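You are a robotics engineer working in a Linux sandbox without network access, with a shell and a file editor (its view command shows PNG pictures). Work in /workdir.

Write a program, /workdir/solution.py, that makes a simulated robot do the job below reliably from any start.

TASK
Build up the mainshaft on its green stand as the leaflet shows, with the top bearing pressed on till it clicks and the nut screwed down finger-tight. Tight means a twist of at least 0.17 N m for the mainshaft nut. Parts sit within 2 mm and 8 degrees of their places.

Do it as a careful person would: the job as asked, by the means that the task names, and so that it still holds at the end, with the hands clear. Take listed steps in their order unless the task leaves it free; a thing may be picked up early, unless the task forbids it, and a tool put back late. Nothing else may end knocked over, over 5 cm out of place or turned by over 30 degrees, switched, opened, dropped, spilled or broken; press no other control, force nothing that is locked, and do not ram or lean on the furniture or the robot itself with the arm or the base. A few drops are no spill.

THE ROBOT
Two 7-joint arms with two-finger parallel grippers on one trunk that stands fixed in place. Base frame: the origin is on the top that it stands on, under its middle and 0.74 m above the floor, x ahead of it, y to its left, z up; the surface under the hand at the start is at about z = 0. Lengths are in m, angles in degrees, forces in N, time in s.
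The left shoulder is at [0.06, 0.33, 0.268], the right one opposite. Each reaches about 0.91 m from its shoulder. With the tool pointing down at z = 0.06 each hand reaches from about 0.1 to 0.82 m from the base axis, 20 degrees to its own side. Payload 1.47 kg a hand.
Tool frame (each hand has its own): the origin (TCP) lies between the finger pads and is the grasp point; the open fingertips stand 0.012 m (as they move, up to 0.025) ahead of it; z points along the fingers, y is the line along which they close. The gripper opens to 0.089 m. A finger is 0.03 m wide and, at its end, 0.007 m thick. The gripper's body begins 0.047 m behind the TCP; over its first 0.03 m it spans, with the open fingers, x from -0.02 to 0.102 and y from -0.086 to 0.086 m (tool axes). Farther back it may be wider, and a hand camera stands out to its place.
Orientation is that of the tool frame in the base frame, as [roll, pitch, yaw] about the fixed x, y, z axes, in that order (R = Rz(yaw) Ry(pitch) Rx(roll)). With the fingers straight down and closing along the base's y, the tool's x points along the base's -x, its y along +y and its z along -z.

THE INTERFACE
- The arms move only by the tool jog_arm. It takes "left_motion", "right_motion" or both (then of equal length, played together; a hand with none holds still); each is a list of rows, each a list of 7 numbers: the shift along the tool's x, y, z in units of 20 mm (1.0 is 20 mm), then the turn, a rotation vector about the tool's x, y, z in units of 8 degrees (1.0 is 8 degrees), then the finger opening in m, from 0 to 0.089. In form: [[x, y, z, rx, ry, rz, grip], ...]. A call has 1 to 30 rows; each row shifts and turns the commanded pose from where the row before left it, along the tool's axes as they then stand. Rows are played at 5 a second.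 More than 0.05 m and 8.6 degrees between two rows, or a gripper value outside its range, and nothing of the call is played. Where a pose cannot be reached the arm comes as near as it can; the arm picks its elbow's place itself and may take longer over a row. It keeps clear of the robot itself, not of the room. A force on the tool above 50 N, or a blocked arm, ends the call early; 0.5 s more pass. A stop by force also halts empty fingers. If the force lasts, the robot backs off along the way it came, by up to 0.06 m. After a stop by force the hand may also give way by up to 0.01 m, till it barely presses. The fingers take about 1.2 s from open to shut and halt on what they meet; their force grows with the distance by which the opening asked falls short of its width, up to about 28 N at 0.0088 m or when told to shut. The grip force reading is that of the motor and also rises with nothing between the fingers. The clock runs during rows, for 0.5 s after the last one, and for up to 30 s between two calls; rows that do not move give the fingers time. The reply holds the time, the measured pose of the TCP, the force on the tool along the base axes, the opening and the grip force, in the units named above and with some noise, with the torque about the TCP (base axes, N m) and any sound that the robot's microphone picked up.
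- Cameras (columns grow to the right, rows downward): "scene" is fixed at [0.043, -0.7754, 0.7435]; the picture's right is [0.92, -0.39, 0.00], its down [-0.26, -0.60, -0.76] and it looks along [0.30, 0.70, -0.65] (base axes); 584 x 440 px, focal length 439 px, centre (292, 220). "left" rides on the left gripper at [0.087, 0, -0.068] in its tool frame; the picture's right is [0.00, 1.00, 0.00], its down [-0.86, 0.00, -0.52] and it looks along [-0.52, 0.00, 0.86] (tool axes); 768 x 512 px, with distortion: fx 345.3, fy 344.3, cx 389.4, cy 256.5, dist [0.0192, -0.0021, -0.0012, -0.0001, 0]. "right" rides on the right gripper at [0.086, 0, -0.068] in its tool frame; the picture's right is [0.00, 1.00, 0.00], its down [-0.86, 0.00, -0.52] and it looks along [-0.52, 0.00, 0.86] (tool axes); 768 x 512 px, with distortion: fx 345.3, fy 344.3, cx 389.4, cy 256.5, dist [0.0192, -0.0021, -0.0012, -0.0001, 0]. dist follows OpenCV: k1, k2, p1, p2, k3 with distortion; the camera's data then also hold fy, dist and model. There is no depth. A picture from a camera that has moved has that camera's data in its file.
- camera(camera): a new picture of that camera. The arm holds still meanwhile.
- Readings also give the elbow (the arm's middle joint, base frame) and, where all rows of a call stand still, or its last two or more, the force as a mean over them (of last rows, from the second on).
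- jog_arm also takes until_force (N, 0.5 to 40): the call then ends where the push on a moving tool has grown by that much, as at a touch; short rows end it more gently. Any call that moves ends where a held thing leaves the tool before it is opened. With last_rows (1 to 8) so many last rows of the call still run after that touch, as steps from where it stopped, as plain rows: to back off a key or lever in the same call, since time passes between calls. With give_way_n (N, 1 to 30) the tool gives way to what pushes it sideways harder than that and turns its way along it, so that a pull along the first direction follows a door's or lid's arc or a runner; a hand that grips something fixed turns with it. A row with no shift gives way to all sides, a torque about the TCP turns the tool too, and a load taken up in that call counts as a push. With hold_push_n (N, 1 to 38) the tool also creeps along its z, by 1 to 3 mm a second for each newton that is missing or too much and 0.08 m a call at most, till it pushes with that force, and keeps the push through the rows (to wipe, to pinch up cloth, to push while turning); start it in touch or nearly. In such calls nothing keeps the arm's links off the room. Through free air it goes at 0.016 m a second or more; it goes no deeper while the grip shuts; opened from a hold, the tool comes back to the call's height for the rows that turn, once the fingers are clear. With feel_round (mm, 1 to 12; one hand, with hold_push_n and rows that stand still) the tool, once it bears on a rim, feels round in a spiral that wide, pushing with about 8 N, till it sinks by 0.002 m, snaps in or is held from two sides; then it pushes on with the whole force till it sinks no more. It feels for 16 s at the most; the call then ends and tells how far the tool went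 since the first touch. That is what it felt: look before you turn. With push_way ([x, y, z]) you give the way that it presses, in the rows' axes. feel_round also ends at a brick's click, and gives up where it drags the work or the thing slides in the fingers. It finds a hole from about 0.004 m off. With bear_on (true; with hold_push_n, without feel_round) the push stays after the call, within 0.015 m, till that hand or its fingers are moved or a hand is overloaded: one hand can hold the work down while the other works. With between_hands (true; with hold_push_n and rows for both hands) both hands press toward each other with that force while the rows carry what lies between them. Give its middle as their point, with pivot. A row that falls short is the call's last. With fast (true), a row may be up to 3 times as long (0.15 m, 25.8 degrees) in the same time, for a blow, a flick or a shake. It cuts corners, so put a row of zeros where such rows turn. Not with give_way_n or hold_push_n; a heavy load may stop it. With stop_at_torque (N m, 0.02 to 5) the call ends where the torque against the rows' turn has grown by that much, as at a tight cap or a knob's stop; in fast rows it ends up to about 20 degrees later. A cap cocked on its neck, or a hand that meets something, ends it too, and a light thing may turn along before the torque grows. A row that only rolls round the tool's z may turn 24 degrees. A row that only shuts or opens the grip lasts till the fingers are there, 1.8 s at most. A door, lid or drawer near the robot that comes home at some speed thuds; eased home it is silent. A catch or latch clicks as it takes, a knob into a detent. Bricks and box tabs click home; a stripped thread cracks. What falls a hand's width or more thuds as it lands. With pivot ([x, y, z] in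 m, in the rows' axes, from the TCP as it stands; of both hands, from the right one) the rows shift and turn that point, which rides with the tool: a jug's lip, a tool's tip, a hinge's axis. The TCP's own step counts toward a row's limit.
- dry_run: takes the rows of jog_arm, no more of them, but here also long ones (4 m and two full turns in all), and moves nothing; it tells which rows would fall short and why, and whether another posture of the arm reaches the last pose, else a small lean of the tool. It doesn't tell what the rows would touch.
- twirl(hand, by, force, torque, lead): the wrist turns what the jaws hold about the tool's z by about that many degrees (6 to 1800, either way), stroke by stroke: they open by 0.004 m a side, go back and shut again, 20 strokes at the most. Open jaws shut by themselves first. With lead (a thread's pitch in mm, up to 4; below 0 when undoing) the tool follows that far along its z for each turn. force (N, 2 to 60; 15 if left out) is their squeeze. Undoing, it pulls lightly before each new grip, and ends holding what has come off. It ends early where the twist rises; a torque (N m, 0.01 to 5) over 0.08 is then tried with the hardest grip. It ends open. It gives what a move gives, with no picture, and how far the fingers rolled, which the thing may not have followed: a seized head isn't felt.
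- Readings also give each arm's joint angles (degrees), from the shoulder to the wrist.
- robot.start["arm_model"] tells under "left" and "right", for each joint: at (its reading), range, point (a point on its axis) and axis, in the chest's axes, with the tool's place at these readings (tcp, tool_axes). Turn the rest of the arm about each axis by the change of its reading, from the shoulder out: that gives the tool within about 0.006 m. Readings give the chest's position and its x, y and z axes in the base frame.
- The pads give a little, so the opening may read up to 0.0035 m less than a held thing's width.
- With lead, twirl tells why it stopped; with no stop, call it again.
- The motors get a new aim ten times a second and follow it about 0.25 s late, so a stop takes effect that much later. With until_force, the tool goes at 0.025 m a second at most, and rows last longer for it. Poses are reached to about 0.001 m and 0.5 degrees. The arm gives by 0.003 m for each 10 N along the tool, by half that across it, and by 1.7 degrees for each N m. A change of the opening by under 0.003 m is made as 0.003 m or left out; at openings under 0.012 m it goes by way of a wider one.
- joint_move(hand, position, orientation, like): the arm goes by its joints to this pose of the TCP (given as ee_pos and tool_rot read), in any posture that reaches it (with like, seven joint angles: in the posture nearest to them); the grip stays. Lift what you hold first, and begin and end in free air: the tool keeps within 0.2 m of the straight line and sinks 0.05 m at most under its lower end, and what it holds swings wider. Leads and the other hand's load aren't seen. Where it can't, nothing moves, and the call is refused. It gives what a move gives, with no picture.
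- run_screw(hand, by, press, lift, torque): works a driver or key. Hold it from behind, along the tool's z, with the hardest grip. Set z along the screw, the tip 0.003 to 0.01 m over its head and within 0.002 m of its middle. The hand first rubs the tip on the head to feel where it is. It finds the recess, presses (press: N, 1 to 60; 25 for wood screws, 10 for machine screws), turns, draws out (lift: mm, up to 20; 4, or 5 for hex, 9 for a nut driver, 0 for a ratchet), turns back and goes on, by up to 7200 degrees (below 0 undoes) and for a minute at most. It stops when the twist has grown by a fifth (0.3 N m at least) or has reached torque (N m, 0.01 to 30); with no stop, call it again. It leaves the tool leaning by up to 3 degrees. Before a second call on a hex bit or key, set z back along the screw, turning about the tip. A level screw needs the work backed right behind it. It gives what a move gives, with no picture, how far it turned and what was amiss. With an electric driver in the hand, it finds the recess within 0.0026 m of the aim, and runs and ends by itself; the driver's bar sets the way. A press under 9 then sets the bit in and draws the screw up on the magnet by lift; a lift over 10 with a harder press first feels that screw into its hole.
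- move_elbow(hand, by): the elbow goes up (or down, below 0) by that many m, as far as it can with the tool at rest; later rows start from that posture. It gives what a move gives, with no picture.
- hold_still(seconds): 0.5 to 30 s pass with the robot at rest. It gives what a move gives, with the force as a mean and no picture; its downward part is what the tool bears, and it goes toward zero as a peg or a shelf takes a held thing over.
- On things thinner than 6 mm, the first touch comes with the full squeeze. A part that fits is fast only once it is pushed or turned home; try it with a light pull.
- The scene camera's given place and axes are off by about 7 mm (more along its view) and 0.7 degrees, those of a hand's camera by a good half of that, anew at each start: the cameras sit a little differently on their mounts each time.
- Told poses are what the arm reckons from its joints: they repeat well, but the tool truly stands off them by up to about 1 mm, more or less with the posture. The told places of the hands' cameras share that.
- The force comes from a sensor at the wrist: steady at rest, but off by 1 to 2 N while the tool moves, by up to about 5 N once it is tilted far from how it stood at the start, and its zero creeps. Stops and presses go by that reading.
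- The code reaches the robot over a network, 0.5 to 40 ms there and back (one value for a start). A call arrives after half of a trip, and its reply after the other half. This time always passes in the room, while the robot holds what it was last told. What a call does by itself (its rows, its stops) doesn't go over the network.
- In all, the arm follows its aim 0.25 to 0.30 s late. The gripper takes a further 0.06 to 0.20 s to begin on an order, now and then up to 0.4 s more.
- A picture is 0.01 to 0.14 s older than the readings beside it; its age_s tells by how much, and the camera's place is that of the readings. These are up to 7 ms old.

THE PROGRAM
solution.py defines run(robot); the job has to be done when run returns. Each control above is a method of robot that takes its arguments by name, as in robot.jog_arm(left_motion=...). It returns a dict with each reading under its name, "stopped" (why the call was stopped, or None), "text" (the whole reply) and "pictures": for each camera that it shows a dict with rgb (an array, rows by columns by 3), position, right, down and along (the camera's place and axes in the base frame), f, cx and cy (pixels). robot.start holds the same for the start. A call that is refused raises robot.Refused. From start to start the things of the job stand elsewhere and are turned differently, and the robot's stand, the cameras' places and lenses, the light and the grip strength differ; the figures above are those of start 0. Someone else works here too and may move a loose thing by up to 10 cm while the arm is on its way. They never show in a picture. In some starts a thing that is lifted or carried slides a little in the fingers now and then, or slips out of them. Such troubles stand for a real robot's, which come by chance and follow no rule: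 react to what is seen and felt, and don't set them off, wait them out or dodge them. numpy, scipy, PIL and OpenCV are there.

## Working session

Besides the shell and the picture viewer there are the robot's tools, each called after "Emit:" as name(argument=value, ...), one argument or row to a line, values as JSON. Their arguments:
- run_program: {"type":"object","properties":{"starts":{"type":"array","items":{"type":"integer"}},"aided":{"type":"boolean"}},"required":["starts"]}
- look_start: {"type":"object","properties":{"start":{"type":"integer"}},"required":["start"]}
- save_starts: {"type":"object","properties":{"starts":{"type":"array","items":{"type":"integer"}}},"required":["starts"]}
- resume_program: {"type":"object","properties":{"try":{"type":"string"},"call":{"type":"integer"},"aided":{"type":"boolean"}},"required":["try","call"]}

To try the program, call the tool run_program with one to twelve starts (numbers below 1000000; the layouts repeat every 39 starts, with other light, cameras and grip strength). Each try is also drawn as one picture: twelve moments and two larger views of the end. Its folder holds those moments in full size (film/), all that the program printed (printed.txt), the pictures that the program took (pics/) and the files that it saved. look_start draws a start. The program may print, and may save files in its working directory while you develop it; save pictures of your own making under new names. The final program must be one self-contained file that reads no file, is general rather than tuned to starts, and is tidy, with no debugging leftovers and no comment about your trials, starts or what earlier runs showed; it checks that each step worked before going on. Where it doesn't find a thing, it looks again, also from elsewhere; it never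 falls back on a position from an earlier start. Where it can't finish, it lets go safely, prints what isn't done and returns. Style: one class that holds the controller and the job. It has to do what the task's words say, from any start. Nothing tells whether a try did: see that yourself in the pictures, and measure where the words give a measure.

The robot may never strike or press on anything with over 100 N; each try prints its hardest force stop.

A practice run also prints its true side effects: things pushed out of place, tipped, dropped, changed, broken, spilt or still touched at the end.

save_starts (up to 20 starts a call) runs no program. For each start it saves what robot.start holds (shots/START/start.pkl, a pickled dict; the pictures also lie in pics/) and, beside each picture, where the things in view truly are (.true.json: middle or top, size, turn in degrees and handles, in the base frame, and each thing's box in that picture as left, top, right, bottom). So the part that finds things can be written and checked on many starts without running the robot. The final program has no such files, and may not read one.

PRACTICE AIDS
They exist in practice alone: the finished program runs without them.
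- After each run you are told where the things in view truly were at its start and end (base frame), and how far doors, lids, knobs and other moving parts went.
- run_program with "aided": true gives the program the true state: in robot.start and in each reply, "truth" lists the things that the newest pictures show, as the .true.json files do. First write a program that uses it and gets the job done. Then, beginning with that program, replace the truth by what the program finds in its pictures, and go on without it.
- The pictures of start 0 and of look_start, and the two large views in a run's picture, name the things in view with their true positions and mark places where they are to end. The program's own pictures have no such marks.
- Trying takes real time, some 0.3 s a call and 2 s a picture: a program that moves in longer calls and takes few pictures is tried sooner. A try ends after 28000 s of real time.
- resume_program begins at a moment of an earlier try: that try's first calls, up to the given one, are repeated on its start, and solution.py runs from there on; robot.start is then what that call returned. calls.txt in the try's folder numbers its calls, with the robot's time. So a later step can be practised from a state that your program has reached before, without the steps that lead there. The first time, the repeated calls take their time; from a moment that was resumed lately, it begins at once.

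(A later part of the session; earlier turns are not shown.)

View /workdir/m.png

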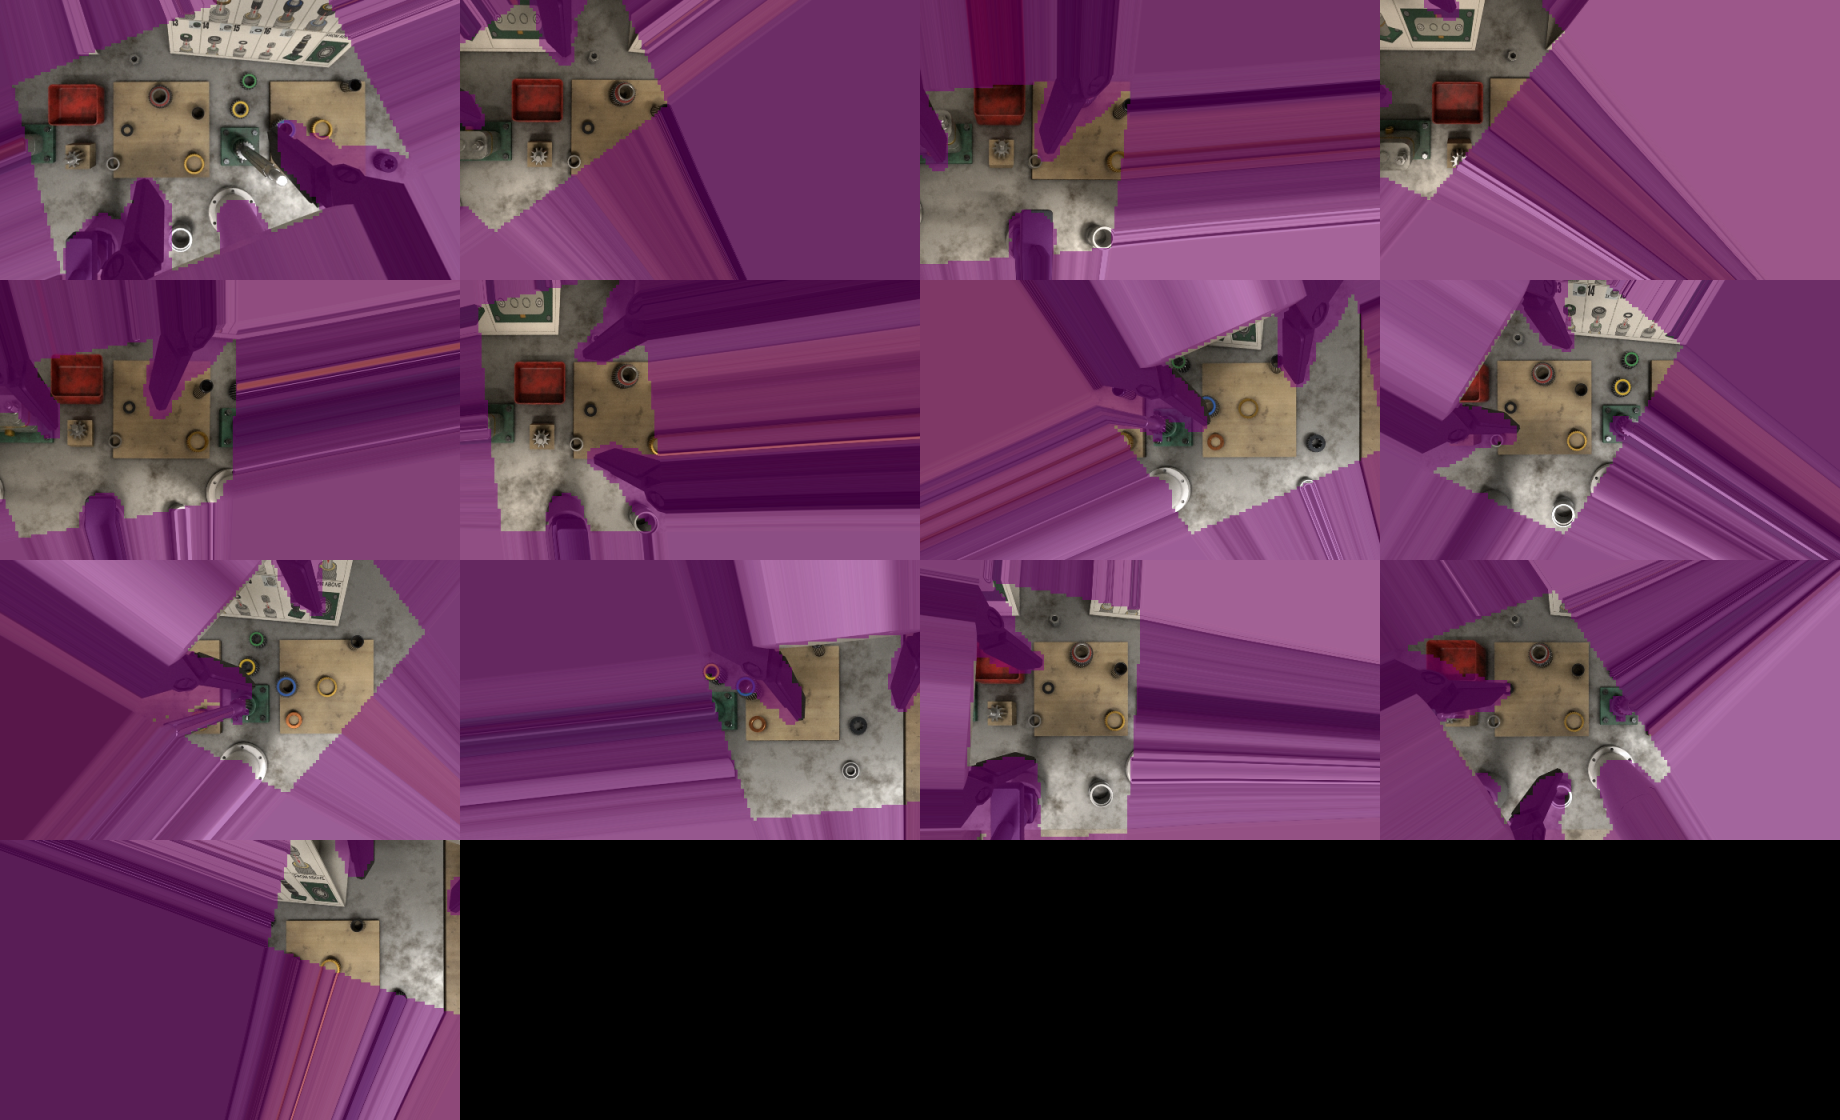

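```bash
cd /workdir; ls; ls src dev runs | head -100; wc -l src/*.py; cat src/a_head.py src/b_motion.py
```

```text
dev
m.png
m2.png
mont.py
o0.txt
o1.txt
p.txt
pics
runs
shots
solution.py
src
start0
t.py
t_list.py
dev:
__pycache__
base.py
cam.py
e1.py
e2.py
e3.py
e4.py
offline.py
show.py
truth.py
x1.py
x2.py
x3.py

runs:
003_start8
004_start0
005_start8
006_start23
007_start23
008_start32
009_start23
010_start23
011_start23
012_start23
013_start23
014_start23
015_start23
016_start23
017_start1
017_start17
017_start28
017_start29
017_start4
017_start9

src:
a_head.py
b_motion.py
c1_views.py
d_grasp.py
e_job.py
   85 src/a_head.py
  306 src/b_motion.py
  164 src/c1_views.py
  110 src/d_grasp.py
  125 src/e_job.py
  790 total
"""Builds up the gearbox mainshaft on its stand with a two-armed robot."""
import heapq
from types import SimpleNamespace as Record

import cv2
import numpy as np
from scipy import ndimage
from scipy.optimize import least_squares
from scipy.spatial.transform import Rotation

HANDS = ("left", "right")
UP = np.array([0.0, 0.0, 1.0])
WIDE = 0.089

# The leaflet's steps, each with the height at which the part's underside comes to rest.
STEPS = (("copper", 0.054), ("needle", 0.058), ("red", 0.058), ("brass", 0.078), ("hub", 0.084),
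         ("shift", 0.081), ("brass", 0.102), ("needle", 0.102), ("blue", 0.102), ("yellow", 0.128),
         ("spacer", 0.145), ("green", 0.157), ("bearing", 0.173), ("washer", 0.187), ("nut", 0.190))

# Width, height, and how far above its underside the fingertips take hold of a part.
KINDS = {
    "copper": Record(name="copper thrust ring", width=0.042, height=0.004, hold=-0.001),
    "needle": Record(name="needle bearing", width=0.031, height=0.026, hold=0.013),
    "red": Record(name="red-ringed gear", width=0.057, height=0.026, hold=0.008),
    "brass": Record(name="brass synchro ring", width=0.050, height=0.006, hold=-0.001),
    "hub": Record(name="synchro hub", width=0.045, height=0.018, hold=0.007),
    "shift": Record(name="shift sleeve", width=0.060, height=0.024, hold=0.013),
    "blue": Record(name="blue-ringed gear", width=0.052, height=0.025, hold=0.014),
    "yellow": Record(name="yellow-ringed gear", width=0.047, height=0.017, hold=0.006),
    "spacer": Record(name="distance sleeve", width=0.034, height=0.012, hold=0.003),
    "green": Record(name="green-ringed gear", width=0.040, height=0.015, hold=0.004),
    "bearing": Record(name="mainshaft bearing", width=0.047, height=0.014, hold=0.003),
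    "washer": Record(name="lock washer", width=0.031, height=0.003, hold=-0.001),
    "nut": Record(name="mainshaft nut", width=0.024, height=0.013, hold=0.003),
}
SPLINED = ("hub", "yellow", "green")
SHAFT_TOP = 0.208
SPLINE_TOP = 0.173
BOARD = 0.009
PALM = 0.047
LENS = np.array([0.087, 0.0, -0.068])
GAZE = np.array([[0.0, 1.0, 0.0], [-0.857, 0.0, -0.515], [-0.515, 0.0, 0.857]])
REST = (-100.0, -25.0, 0.0, 135.0, 0.0, 70.0, 0.0)

# Balls that fill an arm: joint, axis and distance along it, axis and distance aside, radius.
NEAR_BALLS = ((1, 2, 0.0, 1, 0.0, 0.05), (1, 2, 0.0, 1, 0.045, 0.05), (1, 2, 0.0, 1, 0.085, 0.05),
              (1, 2, 0.07, 1, 0.08, 0.048), (1, 2, 0.115, 1, 0.04, 0.048), (1, 2, 0.15, 1, 0.0, 0.047),
              (1, 2, 0.2, 1, 0.0, 0.046), (1, 2, 0.25, 1, 0.0, 0.046))
ELBOW_BALLS = ((3, 4, 0.0, 3, 0.0, 0.048), (3, 4, 0.0, 3, -0.045, 0.046), (3, 4, 0.0, 3, -0.085, 0.046),
               (4, 4, -0.3, 3, -0.07, 0.044), (4, 4, -0.26, 3, -0.03, 0.043), (4, 4, -0.22, 3, 0.0, 0.042))
FAR_BALLS = ((4, 4, -0.17, 5, 0.0, 0.04), (4, 4, -0.12, 5, -0.035, 0.032), (4, 4, -0.08, 5, -0.06, 0.03),
             (4, 4, -0.04, 5, -0.06, 0.032), (4, 4, 0.0, 5, -0.055, 0.04), (4, 4, 0.0, 5, 0.0, 0.043))
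# Balls that fill the wrist, the gripper's body and its camera: place in the tool frame, radius.
BODY_BALLS = ((0, 0, -0.27, 0.041), (0, 0, -0.235, 0.041), (0, 0, -0.2, 0.041), (0, 0, -0.165, 0.041),
              (0, 0, -0.13, 0.039), (0, 0.02, -0.1, 0.032), (0, -0.02, -0.1, 0.032),
              (0, 0, -0.07, 0.023), (0, 0.03, -0.07, 0.023), (0, -0.03, -0.07, 0.023),
              (0.085, 0, -0.068, 0.021), (0.058, 0, -0.098, 0.014))
# Balls that fill a finger: x, y from its pad outward, z from its tip, radius.
FINGER_BALLS = ((0, 0.024, -0.06, 0.02), (0, 0.012, -0.04, 0.017),
                (-0.009, 0.005, -0.02, 0.006), (0.009, 0.005, -0.02, 0.006),
                (-0.0115, 0.0035, -0.0035, 0.0035), (0, 0.0035, -0.0035, 0.0035),
                (0.0115, 0.0035, -0.0035, 0.0035))


class Trouble(Exception):
    """A step did not work."""


class MainshaftBuilder:
    """The controller of both arms and the job that it does."""

    def __init__(self, robot):
        self.robot = robot
        self.state = robot.start
        self.arms = {hand: self.read_arm(hand) for hand in HANDS}
        self.random = np.random.default_rng(0)
        self.sounds = ""
        self.stand = None
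        self.stack_top = 0.0
        self.free_ahead = 0.0
        self.views = []
        self.parts = []
        self.boards = []
        self.clutter = np.zeros((0, 4))

    # ------------------------------------------------------------------ geometry

    @staticmethod
    def unit(vector):
        return vector / np.maximum(np.linalg.norm(vector, axis=-1, keepdims=True), 1e-12)

    @staticmethod
    def turn(axis, degrees):
        return Rotation.from_rotvec(np.radians(degrees) * np.asarray(axis, float)).as_matrix()

    @staticmethod
    def angle(a, b):
        """Degrees between two unit vectors."""
        return float(np.degrees(np.arccos(np.clip(a @ b, -1, 1))))

    @classmethod
    def swing(cls, a, b):
        """The smallest rotation that takes the unit vector a to b."""
        about = np.cross(a, b)
        if np.linalg.norm(about) < 1e-9:
            about = np.cross(a, (0.8, 0.6, 0.0))
        return cls.turn(cls.unit(about), cls.angle(a, b))

    @classmethod
    def down(cls, yaw, pitch=0.0):
        """Tool axes with the fingers down; the camera looks toward yaw, and pitch lowers it."""
        return cls.turn(UP, yaw) @ cls.turn((0, 1, 0), -pitch) @ np.diag([-1.0, 1.0, -1.0])

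    @staticmethod
    def tip_reach(opening):
        """How far the fingertips stand ahead of the TCP at this opening."""
        return float(np.sqrt(0.055 ** 2 - (opening / 2 - 0.009) ** 2)) - 0.030

    # ---------------------------------------------------------------- kinematics

    def read_arm(self, hand):
        model = self.state["arm_model"][hand]
        chest = np.array(self.state["chest position"])
        return Record(at=np.array(model["at"]), range=np.array(model["range"]),
                      point=np.array(model["point"]) + chest, axis=self.unit(np.array(model["axis"])),
                      tcp=np.array(model["tcp"]) + chest,
                      axes=Rotation.from_matrix(np.array(model["tool_axes"]).T).as_matrix(),
                      side=1 if hand == "right" else -1,
                      spin=np.sign(np.dot(model["axis"][6], model["tool_axes"][2])), aim=self.pose(hand), opening=WIDE,
                      held=None, mount=np.zeros(6), shaft=None, over_shaft=None)

    def pose(self, hand):
        return (np.array(self.state[hand + "_ee_pos"]),
                Rotation.from_euler("xyz", self.state[hand + "_tool_rot"], degrees=True).as_matrix())

    def joints(self, hand):
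        return np.array(self.state[hand + "_joint angles"])

    def chain(self, hand, q):
        """Joint points, joint axes, TCP and tool axes for each posture in q."""
        arm, q = self.arms[hand], np.atleast_2d(q)
        rot, shift = np.broadcast_to(np.eye(3), (len(q), 3, 3)), np.zeros((len(q), 3))
        points, axes = np.empty((2, len(q), 7, 3))
        for i in range(7):
            points[:, i], axes[:, i] = rot @ arm.point[i] + shift, rot @ arm.axis[i]
            rot = rot @ Rotation.from_rotvec(np.outer(np.radians(q[:, i] - arm.at[i]), arm.axis[i])).as_matrix()
            shift = points[:, i] - rot @ arm.point[i]
        return points, axes, rot @ arm.tcp + shift, rot @ arm.axes

    def solve(self, hand, place, axes, seeds, keep_elbow=False, rounds=30):
        """Postures near the seeds that reach the poses, and which of them are valid."""
        q = np.array(np.atleast_2d(seeds), float)
        for _ in range(rounds):
            points, about, tcp, rot = self.chain(hand, q)
            twist = Rotation.from_matrix(axes @ rot.transpose(0, 2, 1)).as_rotvec()
            error = np.hstack([place - tcp, 0.3 * twist])
            jac = np.concatenate([np.cross(about, tcp[:, None] - points), 0.3 * about], axis=2)
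            if keep_elbow:
                jac[:, 2] = 0
            gram = jac.transpose(0, 2, 1) @ jac + 1e-4 * np.eye(6)
            step = np.degrees(jac @ np.linalg.solve(gram, error[..., None]))[..., 0]
            q += step / np.maximum(1, np.abs(step).max(axis=1, keepdims=True) / 30)
        if keep_elbow:
            q[:, ::2] = (q[:, ::2] + 180) % 360 - 180
        limits = self.arms[hand].range
        inside = ((q > limits[:, 0] + 3) & (q < limits[:, 1] - 3)).all(axis=1)
        return q, inside & (np.linalg.norm(error, axis=1) < 3e-4)

    def postures(self, hand, places, axes, swivels=(0,), wrists=(0,)):
        """Postures that reach the given poses, with the index of the pose that each reaches."""
        arm = self.arms[hand]
        places, axes = np.atleast_2d(places), np.reshape(axes, (-1, 3, 3))
        way = places - 0.2 * axes[:, :, 2] - arm.point[0]
        bearing = arm.side * np.degrees(np.arctan2(way[:, 1], way[:, 0]))
        seeds = np.array([[b - swivel, -10, swivel, 130, wrist, 50 if abs(wrist) < 120 else -30, 0]
                          for b in bearing for swivel in swivels for wrist in wrists])
        index = np.repeat(np.arange(len(places)), len(swivels) * len(wrists))
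        q, valid = self.solve(hand, places[index], axes[index], seeds, keep_elbow=True)
        return q[valid], index[valid]

    # ----------------------------------------------------------------- clearance

    def hand_balls(self, hand, places, axes, opening, with_load=True):
        """Middles and radii of the balls that fill the hand at each of these poses."""
        reach = self.tip_reach(opening)
        balls = list(BODY_BALLS) + [(x, side * (y + opening / 2), z + reach, radius)
                                    for x, y, z, radius in FINGER_BALLS for side in (-1, 1)]
        load = self.arms[hand].held
        if load is not None and with_load:
            kind = KINDS[load.kind]
            balls.append((*load.centre, np.hypot(kind.width, kind.height) / 2))
        balls = np.array(balls)
        return places[:, None] + balls[:, :3] @ axes.transpose(0, 2, 1), balls[:, 3]

    def link_balls(self, hand, points, about, table):
        joint, first, along, second, aside, radius = np.array(table).T
        offset = along[:, None] * about[:, first.astype(int)] + aside[:, None] * about[:, second.astype(int)]
        return points[:, joint.astype(int)] + self.arms[hand].side * offset, radius

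    @staticmethod
    def post_distance(points, posts):
        """Distance of points from the nearest upright cylinder (x, y, radius, top)."""
        if not len(posts):
            return np.full(points.shape[:-1], 1.0)
        aside = np.hypot(points[..., :1] - posts[:, 0], points[..., 1:2] - posts[:, 1]) - posts[:, 2]
        above = points[..., 2:] - posts[:, 3]
        outside = np.hypot(np.maximum(aside, 0), np.maximum(above, 0))
        return (outside + np.minimum(np.maximum(aside, above), 0)).min(axis=-1)

    def fixed_posts(self):
        """The robot's own columns, and the stand with all that is on it, as upright cylinders."""
        posts = [(0, 0, 0.05, 0.06), (0.03, 0, 0.038, 0.105), (-0.025, 0, 0.038, 0.105), (-0.08, 0, 0.038, 0.105)]
        for arm in self.arms.values():
            x, y = arm.point[0, :2]
            posts += [(x, y, 0.047, 0.27), (x, y, 0.063, 0.011), (x - 0.065, y, 0.028, 0.05)]
        if self.stand is None:
            posts.append((0.3, -0.1, 0.5, SHAFT_TOP))
        else:
            x, y = self.stand
            posts += [(x, y, 0.0125, SHAFT_TOP), (x, y, 0.027, 0.032), (x, y, 0.022, 0.054),
                      (x, y, 0.03, self.stack_top), (x - 0.03, y, 0.007, 0.027)]
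            posts += [(x + a, y + b, 0.008, 0.017) for a in (-0.037, 0.037) for b in (-0.037, 0.037)]
        return np.array(posts)

    def part_posts(self, without=None):
        posts = []
        for part in self.parts:
            if part is not without:
                kind, lean = KINDS[part.kind], np.hypot(*part.axis[:2])
                top = part.centre[2] + (kind.height * abs(part.axis[2]) + kind.width * lean) / 2
                posts.append((*part.centre[:2], (kind.width + kind.height * lean * 0.6) / 2, top))
        return np.array(posts).reshape(-1, 4)

    def room_distance(self, points):
        """Distance of points from the fixed things: columns, mast, stand, leaflets and wall."""
        foot, mast = np.array([-0.005, 0, 0.1]), self.unit(np.array([-0.2, 0, 0.9]))
        offset = points - foot
        from_mast = np.linalg.norm(offset - np.maximum(offset @ mast, 0)[..., None] * mast, axis=-1) - 0.025
        front = max(self.free_ahead, 0.19 + (self.stand[0] if self.stand is not None else 0.23))
        from_leaflet = np.maximum(0.8 * (front - points[..., 0]) + 0.6 * points[..., 2], points[..., 2] - 0.275)
        from_wall = 0.7 - points[..., 0]
        return np.min([self.post_distance(points, self.fixed_posts()), from_mast, from_leaflet, from_wall], axis=0)

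    def clearance(self, hand, q, opening=None, floor=None):
        """The least gap between the arm in each posture and the robot and the room.

        Without a floor, the other arm is taken as parked and the hand is only held against the robot.
        """
        points, about, tcp, axes = self.chain(hand, q)
        opening = self.arms[hand].opening if opening is None else opening
        near, near_r = self.link_balls(hand, points, about, NEAR_BALLS)
        elbow, elbow_r = self.link_balls(hand, points, about, ELBOW_BALLS)
        far, far_r = self.link_balls(hand, points, about, FAR_BALLS)
        grip, grip_r = self.hand_balls(hand, tcp, axes, opening, with_load=floor is not None)
        outer, outer_r = np.concatenate([far, grip], axis=1), np.r_[far_r, grip_r]
        moving, moving_r = np.concatenate([near[:, 5:], elbow, outer], axis=1), np.r_[near_r[5:], elbow_r, outer_r]
        other = HANDS[hand == "left"]
        points, about, tcp, axes = self.chain(other, REST if floor is None else self.joints(other))
        links, links_r = self.link_balls(other, points, about, NEAR_BALLS + ELBOW_BALLS + FAR_BALLS)
        fist, fist_r = self.hand_balls(other, tcp, axes, WIDE)

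        def gap(a, a_radius, b, b_radius):
            square = (a * a).sum(-1)[:, :, None] + (b * b).sum(-1)[:, None] - 2 * a @ b.transpose(0, 2, 1)
            return (np.sqrt(np.maximum(square, 0)) - a_radius[:, None] - b_radius).min(axis=(1, 2))

        gaps = [gap(outer, outer_r, near, near_r),
                gap(grip[:, 5:], grip_r[5:], far[:, :3], far_r[:3]),
                gap(moving, moving_r, np.concatenate([links, fist], axis=1), np.r_[links_r, fist_r]) - 0.025,
                (self.room_distance(moving) - moving_r)[:, :-len(grip_r) + 5 if floor is None else None].min(axis=1),
                (elbow[..., 2] - elbow_r).min(axis=1) - 0.25, (far[..., 2] - far_r).min(axis=1) - 0.08]
        if floor is not None:
            gaps.append((grip[..., 2] - grip_r).min(axis=1) - floor)
            gaps.append((self.post_distance(grip, self.clutter) - grip_r).min(axis=1))
        return np.min(gaps, axis=0)

    # -------------------------------------------------------------------- motion

    def note(self, reply):
        self.state = reply
        self.sounds += "".join(line for line in reply["text"].splitlines() if line.startswith("heard"))
        return reply

    def rows(self, hand, place, axes, opening, stride):
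        """Rows that lead straight from the commanded pose to this one."""
        start, rot = self.arms[hand].aim
        twist = Rotation.from_matrix(rot.T @ axes).as_rotvec()
        count = max(1, int(np.ceil(max(np.linalg.norm(place - start) / stride,
                                       np.degrees(np.linalg.norm(twist)) / 8))))
        rows = []
        for _ in range(count):
            rows.append([*map(float, rot.T @ (place - start) / count / 0.02),
                         *map(float, np.degrees(twist) / count / 8), float(opening)])
            rot = rot @ Rotation.from_rotvec(twist / count).as_matrix()
        return rows

    def move(self, hand, place=None, axes=None, opening=None, stride=0.04, **options):
        """Moves the tool along a straight line; tells whether it got there without a stop."""
        arm = self.arms[hand]
        place = arm.aim[0] if place is None else np.asarray(place, float)
        axes = arm.aim[1] if axes is None else axes
        arm.opening = arm.opening if opening is None else float(np.clip(opening, 0, WIDE))
        rows = self.rows(hand, place, axes, arm.opening, stride)
        for first in range(0, len(rows), 30):
            if self.note(self.robot.jog_arm(**{hand + "_motion": rows[first:first + 30]}, **options))["stopped"]:
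                arm.aim = self.pose(hand)
                return False
        arm.aim = (place, axes)
        return np.linalg.norm(self.pose(hand)[0] - place) < 0.004

    def move_exactly(self, hand, place, axes=None):
        """Moves there, then works off the sideways error that the joints' play leaves."""
        arm = self.arms[hand]
        if not self.move(hand, place, axes, stride=0.02):
            return False
        for _ in range(5):
            error = (place - self.pose(hand)[0]) * (1, 1, 0)
            if np.linalg.norm(error) < 0.00035:
                break
            arm.aim = (place - 0.7 * error, arm.aim[1])
            self.move(hand, place)
        return True

    def free_way(self, hand, a, b, margin):
        """Whether the joints can go straight from a to b, with the tool near its straight line."""
        share = np.linspace(0, 1, int(np.abs(b - a).max() / 3) + 3)[:, None]
        q = a + share * (b - a)
        tcp = self.chain(hand, q)[2]
        if (np.linalg.norm(tcp - tcp[0] - share * (tcp[-1] - tcp[0]), axis=1).max() > 0.15
                or tcp[:, 2].min() < min(tcp[0, 2], tcp[-1, 2]) - 0.025):
            return False
        gap = self.clearance(hand, q, floor=0.03)
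        from_ends = 0.1 * np.minimum(np.linalg.norm(tcp - tcp[0], axis=1), np.linalg.norm(tcp - tcp[-1], axis=1))
        return bool((gap >= np.minimum(margin, min(gap[0], gap[-1]) - 0.002 + from_ends)).all())

    def route(self, hand, goal, margin=0.03):
        """Postures that lead from the present one to the goal through free air, or None."""
        start, limits = self.joints(hand), self.arms[hand].range
        if self.free_way(hand, start, goal, margin):
            return [goal]
        for count, spread in ((200, (10, 15, 0, 15, 0, 0, 0)), (400, (25, 25, 0, 25, 0, 8, 30)), (500, (25,) * 7)):
            aside = self.random.normal(0, spread, (count, 7))
            aside[:, 5] -= aside[:, 1] + aside[:, 3]
            vias = start + self.random.choice(np.linspace(0, 1, 5), (count, 1)) * (goal - start) + aside
            vias = np.clip(vias, limits[:, 0] + 5, limits[:, 1] - 5)
            vias = vias[self.clearance(hand, vias, floor=0.1) > margin + 0.01][:count // 4]
            nodes = np.vstack([start, goal, vias])
            cost = np.linalg.norm((nodes[:, None] - nodes) * (1, 1, 1, 1, 0.7, 0.7, 0.4), axis=2) + 15
            queue, reached = [(0.0, 0.0, (0,))], set()
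            for _ in range(4 * count):
                if not queue:
                    break
                _, spent, path = heapq.heappop(queue)
                last = path[-1]
                if last in reached or (last and not self.free_way(hand, nodes[path[-2]], nodes[last], margin)):
                    continue
                if last == 1:
                    return list(nodes[list(path[1:])])
                reached.add(last)
                for i in set(range(len(nodes))) - reached:
                    heapq.heappush(queue, (spent + cost[last, i] + (i != 1) * cost[i, 1],
                                           spent + cost[last, i], path + (i,)))
        return None

    def swing_to(self, hand, q):
        """Moves by the joints to a posture; tells whether it got there."""
        _, _, (place,), (axes,) = self.chain(hand, q)
        try:
            self.note(self.robot.joint_move(
                hand=hand, position=place.tolist(), like=q.tolist(),
                orientation=Rotation.from_matrix(axes).as_euler("xyz", degrees=True).tolist()))
        except self.robot.Refused as why:
            print("refused", hand, self.joints(hand), q.round(), why)  # DEBUG
            return False
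        self.arms[hand].aim = self.pose(hand) if self.state["stopped"] else (place, axes)
        return not self.state["stopped"] and np.abs(self.joints(hand) - q).max() < 20

    def travel(self, hand, goal):
        """Takes the arm to a posture through free air; tells whether it got there."""
        for _ in range(4):
            way = self.route(hand, goal)
            if way is None:
                return False
            if all(self.swing_to(hand, q) for q in way):
                return True
        return False

    def park(self, hand):
        """Folds an arm away on its own side."""
        rest = np.r_[REST[:6], np.clip(self.joints(hand)[6], -90, 90)]
        return np.abs(self.joints(hand) - rest)[:6].max() < 12 or self.travel(hand, rest)
```

```bash
cd /workdir; cat src/c1_views.py src/d_grasp.py
```

```text
    # ------------------------------------------------------------------ pictures

    def blockers(self, hand, q):
        """Middles and radii of the balls that can hide the bench from this hand's camera."""
        fixed = [(x, y, z, radius * 1.05) for x, y, radius, top in self.fixed_posts() if radius < 0.1
                 for z in np.arange(0, top - 0.6 * radius, radius)]
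        fixed += [(-0.005 - 0.22 * rise, 0, 0.1 + rise, 0.027) for rise in np.arange(0, 0.4, 0.03)]
        middles, radii = [np.tile(np.array(fixed)[:, :3], (len(q), 1, 1))], [np.array(fixed)[:, 3]]
        for name, arm in self.arms.items():
            points, about, tcp, axes = self.chain(name, q if name == hand else np.tile(self.joints(name), (len(q), 1)))
            links, links_r = self.link_balls(name, points, about, NEAR_BALLS + ELBOW_BALLS + FAR_BALLS)
            fist, fist_r = self.hand_balls(name, tcp, axes, arm.opening)
            kept = (np.linalg.norm(fist[0] - tcp[0] - axes[0] @ LENS, axis=1) > 0.05) | (name != hand)
            middles += [links, fist[:, kept]]
            radii += [links_r, np.maximum(fist_r[kept], 0.004 + fist_r[kept] * 0.9)]
        return np.concatenate(middles, axis=1), np.concatenate(radii)

    @staticmethod
    def hidden(eye, points, middles, radii):
        """Which of the points lie behind a ball, as seen from the eye."""
        rays, offsets = points - eye, middles - eye
        length = np.linalg.norm(rays, axis=-1, keepdims=True)
        along = (rays / length) @ offsets.T
        return ((along > 0) & (along < length) & ((offsets ** 2).sum(axis=1) - along ** 2 < radii ** 2)).any(axis=-1)

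    def picture(self, hand):
        shot = self.robot.camera(camera=hand)["pictures"][hand]
        middles, radii = self.blockers(hand, self.joints(hand)[None])
        view = Record(hand=hand, rgb=np.asarray(shot["rgb"]), blockers=(middles[0], radii),
                      told=(np.array(shot["position"]), np.array([shot["right"], shot["down"], shot["along"]])),
                      focal=np.array([shot["f"], shot["fy"]]), centre=np.array([shot["cx"], shot["cy"]]),
                      dist=np.array(shot["dist"]))
        view.eye, view.axes = self.mounted(view, self.arms[hand].mount)
        return view

    @staticmethod
    def mounted(view, mount):
        """The camera's place and axes, set right by the shift and turn of its mount."""
        eye, axes = view.told
        return eye + mount[:3] @ axes, Rotation.from_rotvec(mount[3:]).as_matrix() @ axes

    @staticmethod
    def project(view, points):
        """Pixels at which the points show."""
        local = (points - view.eye) @ view.axes.T
        depth = np.maximum(local[..., 2], 1e-3)
        x, y = np.clip(local[..., 0] / depth, -2, 2), np.clip(local[..., 1] / depth, -2, 2)
        k1, k2, p1, p2, k3 = view.dist
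        square = x * x + y * y
        scale = 1 + square * (k1 + square * (k2 + square * k3))
        return view.centre + view.focal * np.stack([x * scale + 2 * p1 * x * y + p2 * (square + 2 * x * x),
                                                    y * scale + 2 * p2 * x * y + p1 * (square + 2 * y * y)], axis=-1)

    @staticmethod
    def rays(view, pixels):
        """Unit rays through these pixels, in the camera's axes."""
        matrix = np.array([[view.focal[0], 0, view.centre[0]], [0, view.focal[1], view.centre[1]], [0, 0, 1]])
        flat = cv2.undistortPoints(np.reshape(pixels, (-1, 1, 2)).astype(float), matrix, view.dist)[:, 0]
        return np.c_[flat, np.ones(len(flat))] / np.sqrt(1 + (flat ** 2).sum(axis=1, keepdims=True))

    @staticmethod
    def sample(image, pixels):
        """The image's values at these pixels."""
        count = pixels.size // 2
        padded = np.zeros((count // 256 + 1, 256, 2), np.float32)
        padded.reshape(-1, 2)[:count] = pixels.reshape(-1, 2)
        values = cv2.remap(image, padded, None, cv2.INTER_LINEAR, borderMode=cv2.BORDER_REPLICATE)
        return values.reshape(-1, *image.shape[2:])[:count].reshape(*pixels.shape[:-1], *image.shape[2:])

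    def shows(self, view, points):
        """Which of the points are in the picture, with nothing of the robot or the stand before them."""
        pixels = self.project(view, points)
        inside = ((pixels > 3) & (pixels < np.array(view.rgb.shape[1::-1]) - 4)).all(axis=-1)
        return inside & ~self.hidden(view.eye, points, *view.blockers)

    @staticmethod
    def grid(low, high, step, height):
        """Points of a level grid; rows run along x, columns along y."""
        x, y = np.meshgrid(np.arange(low[0], high[0], step), np.arange(low[1], high[1], step), indexing="ij")
        return np.stack([x, y, np.full(x.shape, float(height))], axis=-1)

    def from_above(self, view, image, points):
        """The image as it lies on a level grid, and where the grid is in sight."""
        coarse = self.shows(view, points[::4, ::4]).astype(np.uint8)
        seen = cv2.erode(coarse, np.ones((2, 2), np.uint8), anchor=(0, 0)).repeat(4, axis=0).repeat(4, axis=1)
        return self.sample(image, self.project(view, points)), seen[:len(points), :points.shape[1]] > 0

    def look_over(self, hand, cells, height, most, enough=0.04):
        """Takes the pictures that together show these points of the bench best; returns them."""
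        arm, views = self.arms[hand], []
        spots = self.grid(cells.min(axis=0) - 0.1, cells.max(axis=0) + 0.11, 0.1, height).reshape(-1, 3)
        spots[:, :2] += self.random.uniform(-0.03, 0.03, (len(spots), 2))
        spots = spots[(np.linalg.norm((spots - arm.point[0])[:, :2], axis=1) < 0.55) & (spots[:, 0] > 0)]
        if not len(spots):
            return views
        bearings = np.degrees(np.arctan2(*(spots - arm.point[0])[:, 1::-1].T))
        axes = np.array([self.down(bearing + yaw, pitch) for bearing in bearings
                         for yaw, pitch in ((180, -25), (180, 0), (90, -20), (-90, -20), (30, -25), (-30, -25))])
        q, _ = self.postures(hand, spots.repeat(6, axis=0) - axes @ LENS, axes)
        q = q[(np.abs(q[:, [3, 4, 6]]) < (165, 60, 165)).all(axis=1)]
        if len(q):
            q = q[self.clearance(hand, q, floor=0.06) > 0.035]
        if not len(q):
            return views
        (middles, radii), (_, _, places, axes) = self.blockers(hand, q), self.chain(hand, q)
        worth = np.zeros((len(q), len(cells)))
        for i, eye in enumerate(places + axes @ LENS):
            local = (cells - eye) @ axes[i] @ GAZE.T
            inside = (np.abs(local[:, :2]) < local[:, 2:] * (1.0, 0.64)).all(axis=1)
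            worth[i] = inside * ~self.hidden(eye, cells, middles[i], radii + 0.004) * self.unit(eye - cells)[:, 2] ** 4
        need = np.ones(len(cells))
        while len(views) < most and (worth @ need).max() > enough * len(cells) ** 0.5 * 10:
            best = np.argmax(worth @ need / (1 + np.abs(q - self.joints(hand)).max(axis=1) / 800))
            if self.travel(hand, q[best]):
                views.append(self.picture(hand))
                need *= 1 - 0.85 * worth[best]
            worth[best] = 0
        return views

    # ------------------------------------------------------ the stand and the shaft

    def green_plates(self, view):
        """Middles of the green patches in a picture that are as large as the stand's plate."""
        points = self.grid((0.05, -0.65), (0.5, 0.4), 0.002, 0.01)
        rgb, seen = self.from_above(view, cv2.GaussianBlur(view.rgb.astype(np.float32), (0, 0), 1.2), points)
        red, green, blue = np.moveaxis(rgb + 6, -1, 0)
        mask = ((green > 1.17 * red) & (green > 1.05 * blue) & seen).astype(np.uint8)
        mask = cv2.morphologyEx(cv2.morphologyEx(mask, cv2.MORPH_OPEN, np.ones((2, 2))), cv2.MORPH_CLOSE, np.ones((9, 9)))
        found = []
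        for outline in cv2.findContours(mask, cv2.RETR_EXTERNAL, cv2.CHAIN_APPROX_SIMPLE)[0]:
            (column, row), sides, _ = cv2.minAreaRect(outline)
            around = seen[max(int(row) - 33, 0):int(row) + 34, max(int(column) - 33, 0):int(column) + 34]
            if 42 < min(sides) and max(sides) < 58 and cv2.contourArea(outline) > 1300 and around.mean() > 0.95:
                found.append(points[0, 0, :2] + 0.002 * np.array([row, column]))
        return found

    def find_stand(self):
        for attempt in range(4):
            for hand in ("right", "left"):
                side = -self.arms[hand].side
                middle = np.array([0.27, side * (0.12, 0.33)[attempt % 2]])
                for view in self.look_over(hand, self.grid(middle - 0.12, middle + 0.13, 0.04, 0).reshape(-1, 3),
                                           0.42, 1 + attempt // 2, 0):
                    self.views.append(view)
                    for self.stand in self.green_plates(view):
                        return
        raise Trouble("the green stand was not found")

    def circle_shaft(self, hand):
        """Pictures of the shaft from all sides, for which only the wrist turns."""
        arm = self.arms[hand]
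        arm.shaft = self.stand
        plans = self.shaft_plans(hand, Record(centre=np.array([0, 0, 0.02]), axis=-UP), 0.14)
        arm.over_shaft = len(plans) > 10
        views = []
        if arm.over_shaft and self.travel(hand, np.r_[plans[0].hover[:6], -150]):
            self.move(hand, arm.aim[0] - 0.025 * UP)
            for step in range(6):
                if step and not self.move(hand, axes=arm.aim[1] @ self.turn(UP, 60 * arm.spin)):
                    break
                views.append(self.picture(hand))
            self.move(hand, arm.aim[0] + 0.03 * UP)
        return views

    # ------------------------------------------------------------ choosing grasps

    def ground_height(self, points):
        """Height of the bench, of a board or of the stand's plate under these points."""
        slabs = self.boards + ([Record(centre=self.stand, yaw=0.0, half=0.05)] if self.stand is not None else [])
        height = np.zeros(points.shape[:-1])
        for slab in slabs:
            local = (points[..., :2] - slab.centre) @ self.turn(UP, slab.yaw)[:2, :2]
            height[(np.abs(local) < slab.half + 0.004).all(axis=-1)] = BOARD + 0.001 * (slab.half < 0.1)
        return height

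    def grasp_pose(self, part, yaw, pitch, spare):
        """The tool pose whose fingers close across the part, or None where the ground is in their way."""
        kind = KINDS[part.kind]
        if abs(part.axis[2]) < 0.5:
            bearing = np.degrees(np.arctan2(part.axis[1], part.axis[0]))
            upright, period, point, most = np.eye(3), 180, part.centre - 0.008 * UP, 0.012
        else:
            axis = part.axis * np.sign(part.axis[2])
            upright, point = self.swing(UP, axis), part.centre + (kind.hold - kind.height / 2) * axis
            flat = upright.T @ part.mark
            bearing, period = (np.degrees(np.arctan2(flat[1], flat[0])) + 90, 60) if part.kind == "nut" else (yaw, 1)
            most = 0.6 * (kind.height - kind.hold) + 0.0003
        yaw = bearing + period * round((yaw - bearing) / period)
        axes, reach = upright @ self.down(yaw, pitch), self.tip_reach(kind.width)
        place = point - axes @ (np.clip(pitch * 0.0004, -0.007, 0.007), 0, reach)
        corners = place + np.array([(x, side * (kind.width / 2 + y), reach) for x in (-0.015, 0, 0.015)
                                    for y in (0.002, 0.005 + spare / 2) for side in (-1, 1)]) @ axes.T
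        lift = max(0.0, (self.ground_height(corners) + 0.001 - corners[:, 2]).max())
        return Record(place=place + lift * UP, axes=axes, yaw=yaw, pitch=pitch, spare=spare,
                      cost=abs(pitch) / 60 + 250 * lift) if lift < most else None

    def reach_plans(self, hand, poses, opening, part=None, swivels=(0,), wrists=(0,), back=0.08, ahead=0.003,
                    way=None):
        """Ways for this hand to come straight in to one of these poses, the best first."""
        if not poses:
            return []
        places, axes = np.array([p.place for p in poses]), np.array([p.axes for p in poses])
        ways = self.unit(UP - axes[:, :, 2]) if way is None else np.tile(way, (len(poses), 1))
        near, soft = np.full((2, len(poses)), 1.0)
        for distance in (0, 0.015, 0.04, back):
            balls, radii = self.hand_balls(hand, places + distance * ways, axes, opening, with_load=False)
            gaps = np.minimum(self.room_distance(balls), self.post_distance(balls, self.part_posts(part))) - radii
            bulk = radii > 0.01
            gaps[:, bulk] = np.minimum(gaps[:, bulk], balls[:, bulk, 2] - radii[bulk] - BOARD)
            near = np.minimum(near, gaps.min(axis=1))
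            soft = np.minimum(soft, (self.post_distance(balls, self.clutter) - radii).min(axis=1))
        kept = np.flatnonzero(near > 0.002)
        if not len(kept):
            return []
        q, index = self.postures(hand, places[kept], axes[kept], swivels, wrists)
        index = kept[index]
        hover, gap = q, np.full(len(q), 1.0)
        for distance in np.linspace(-ahead, back, 4):
            if not len(q):
                return []
            hover, valid = self.solve(hand, places[index] + distance * ways[index], axes[index], hover, rounds=6)
            gap = np.minimum(gap, self.clearance(hand, hover, opening))
            valid &= gap > 0.003
            q, hover, gap, index = q[valid], hover[valid], gap[valid], index[valid]
        plans = []
        for posture, above, room, i in zip(q, hover, gap, index):
            cost = (2 * np.exp(-near[i] / 0.004) + 3 * np.exp(-room / 0.012) + np.clip(0.01 - soft[i], 0, 0.03) * 60
                    + poses[i].cost + max(posture[1], 0) / 100
                    + abs(posture[2]) / 80 + abs(posture[4]) / 200 + abs(posture[6]) / 1000
                    + np.maximum(np.abs(posture[[3, 4, 6]]) - (168, 100, 140), 0).sum() / 30)
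            plans.append(Record(**{**vars(poses[i]), "cost": cost}, hand=hand, hover=above, way=ways[i], back=back,
                                opening=opening))
        return sorted(plans, key=lambda plan: plan.cost)

    def grasp_plans(self, part, pitches=(0, 8, 15, -15, -28, -40, -55)):
        """Ways to take a part, the best first; awkward ones are only sought where plain ones fail."""
        width = KINDS[part.kind].width
        self.free_ahead = part.centre[0] + width / 2 + 0.018
        plans = []
        for some, swivels, wrists, spare, good in (
                (pitches[:1], (0,), (0,), 0.018, 0.6), (pitches[1:], (0,), (0, -70, 70), 0.018, 1.8),
                (pitches, (-30, 30, -60, 60), (0, -90, 90), 0.018, 3.0), (pitches, (0, -45, 45), (0,), 0.007, 0)):
            poses = [self.grasp_pose(part, yaw, pitch, spare) for yaw in range(0, 360, 15) for pitch in some]
            poses = list({(round(pose.yaw) % 360, pose.pitch): pose for pose in poses if pose}.values())
            for hand, arm in self.arms.items():
                if np.linalg.norm((part.centre - arm.point[0])[:2]) < 0.8:
                    for plan in self.reach_plans(hand, poses, width + spare, part, swivels, wrists):
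                        plan.cost += 0.3 * (plan.pitch != 0) + 0.5 * (not arm.over_shaft) + 1.0 * (spare < 0.01)
                        plans.append(plan)
            plans.sort(key=lambda plan: plan.cost)
            if plans and plans[0].cost < good:
                break
        return plans

    def level_poses(self, held, middle, yaws):
        """Tool poses that hold the part level with its middle at this point."""
        poses = []
        for yaw in yaws:
            axes = self.swing(self.down(yaw) @ held.axis, UP) @ self.down(yaw)
            poses.append(Record(place=middle - axes @ held.centre, axes=axes, cost=0.0))
        return poses

    def shaft_plans(self, hand, held, low):
        """Ways to lower a held part onto the shaft, down to this height of its middle."""
        arm = self.arms[hand]
        poses = self.level_poses(held, np.r_[arm.shaft, SHAFT_TOP + 0.004], range(0, 360, 20))
        for swivels in ((0,), (-30, 30, -60, 60)):
            plans = self.reach_plans(hand, poses, 0.05, swivels=swivels, back=0.05, ahead=SHAFT_TOP - low, way=UP)
            if plans:
                break
        for plan in plans:
            plan.cost += max(abs(plan.hover[6]) - 60, 0) / 50 + np.abs(plan.hover - self.joints(hand)).max() / 300
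        return sorted(plans, key=lambda plan: plan.cost)
```

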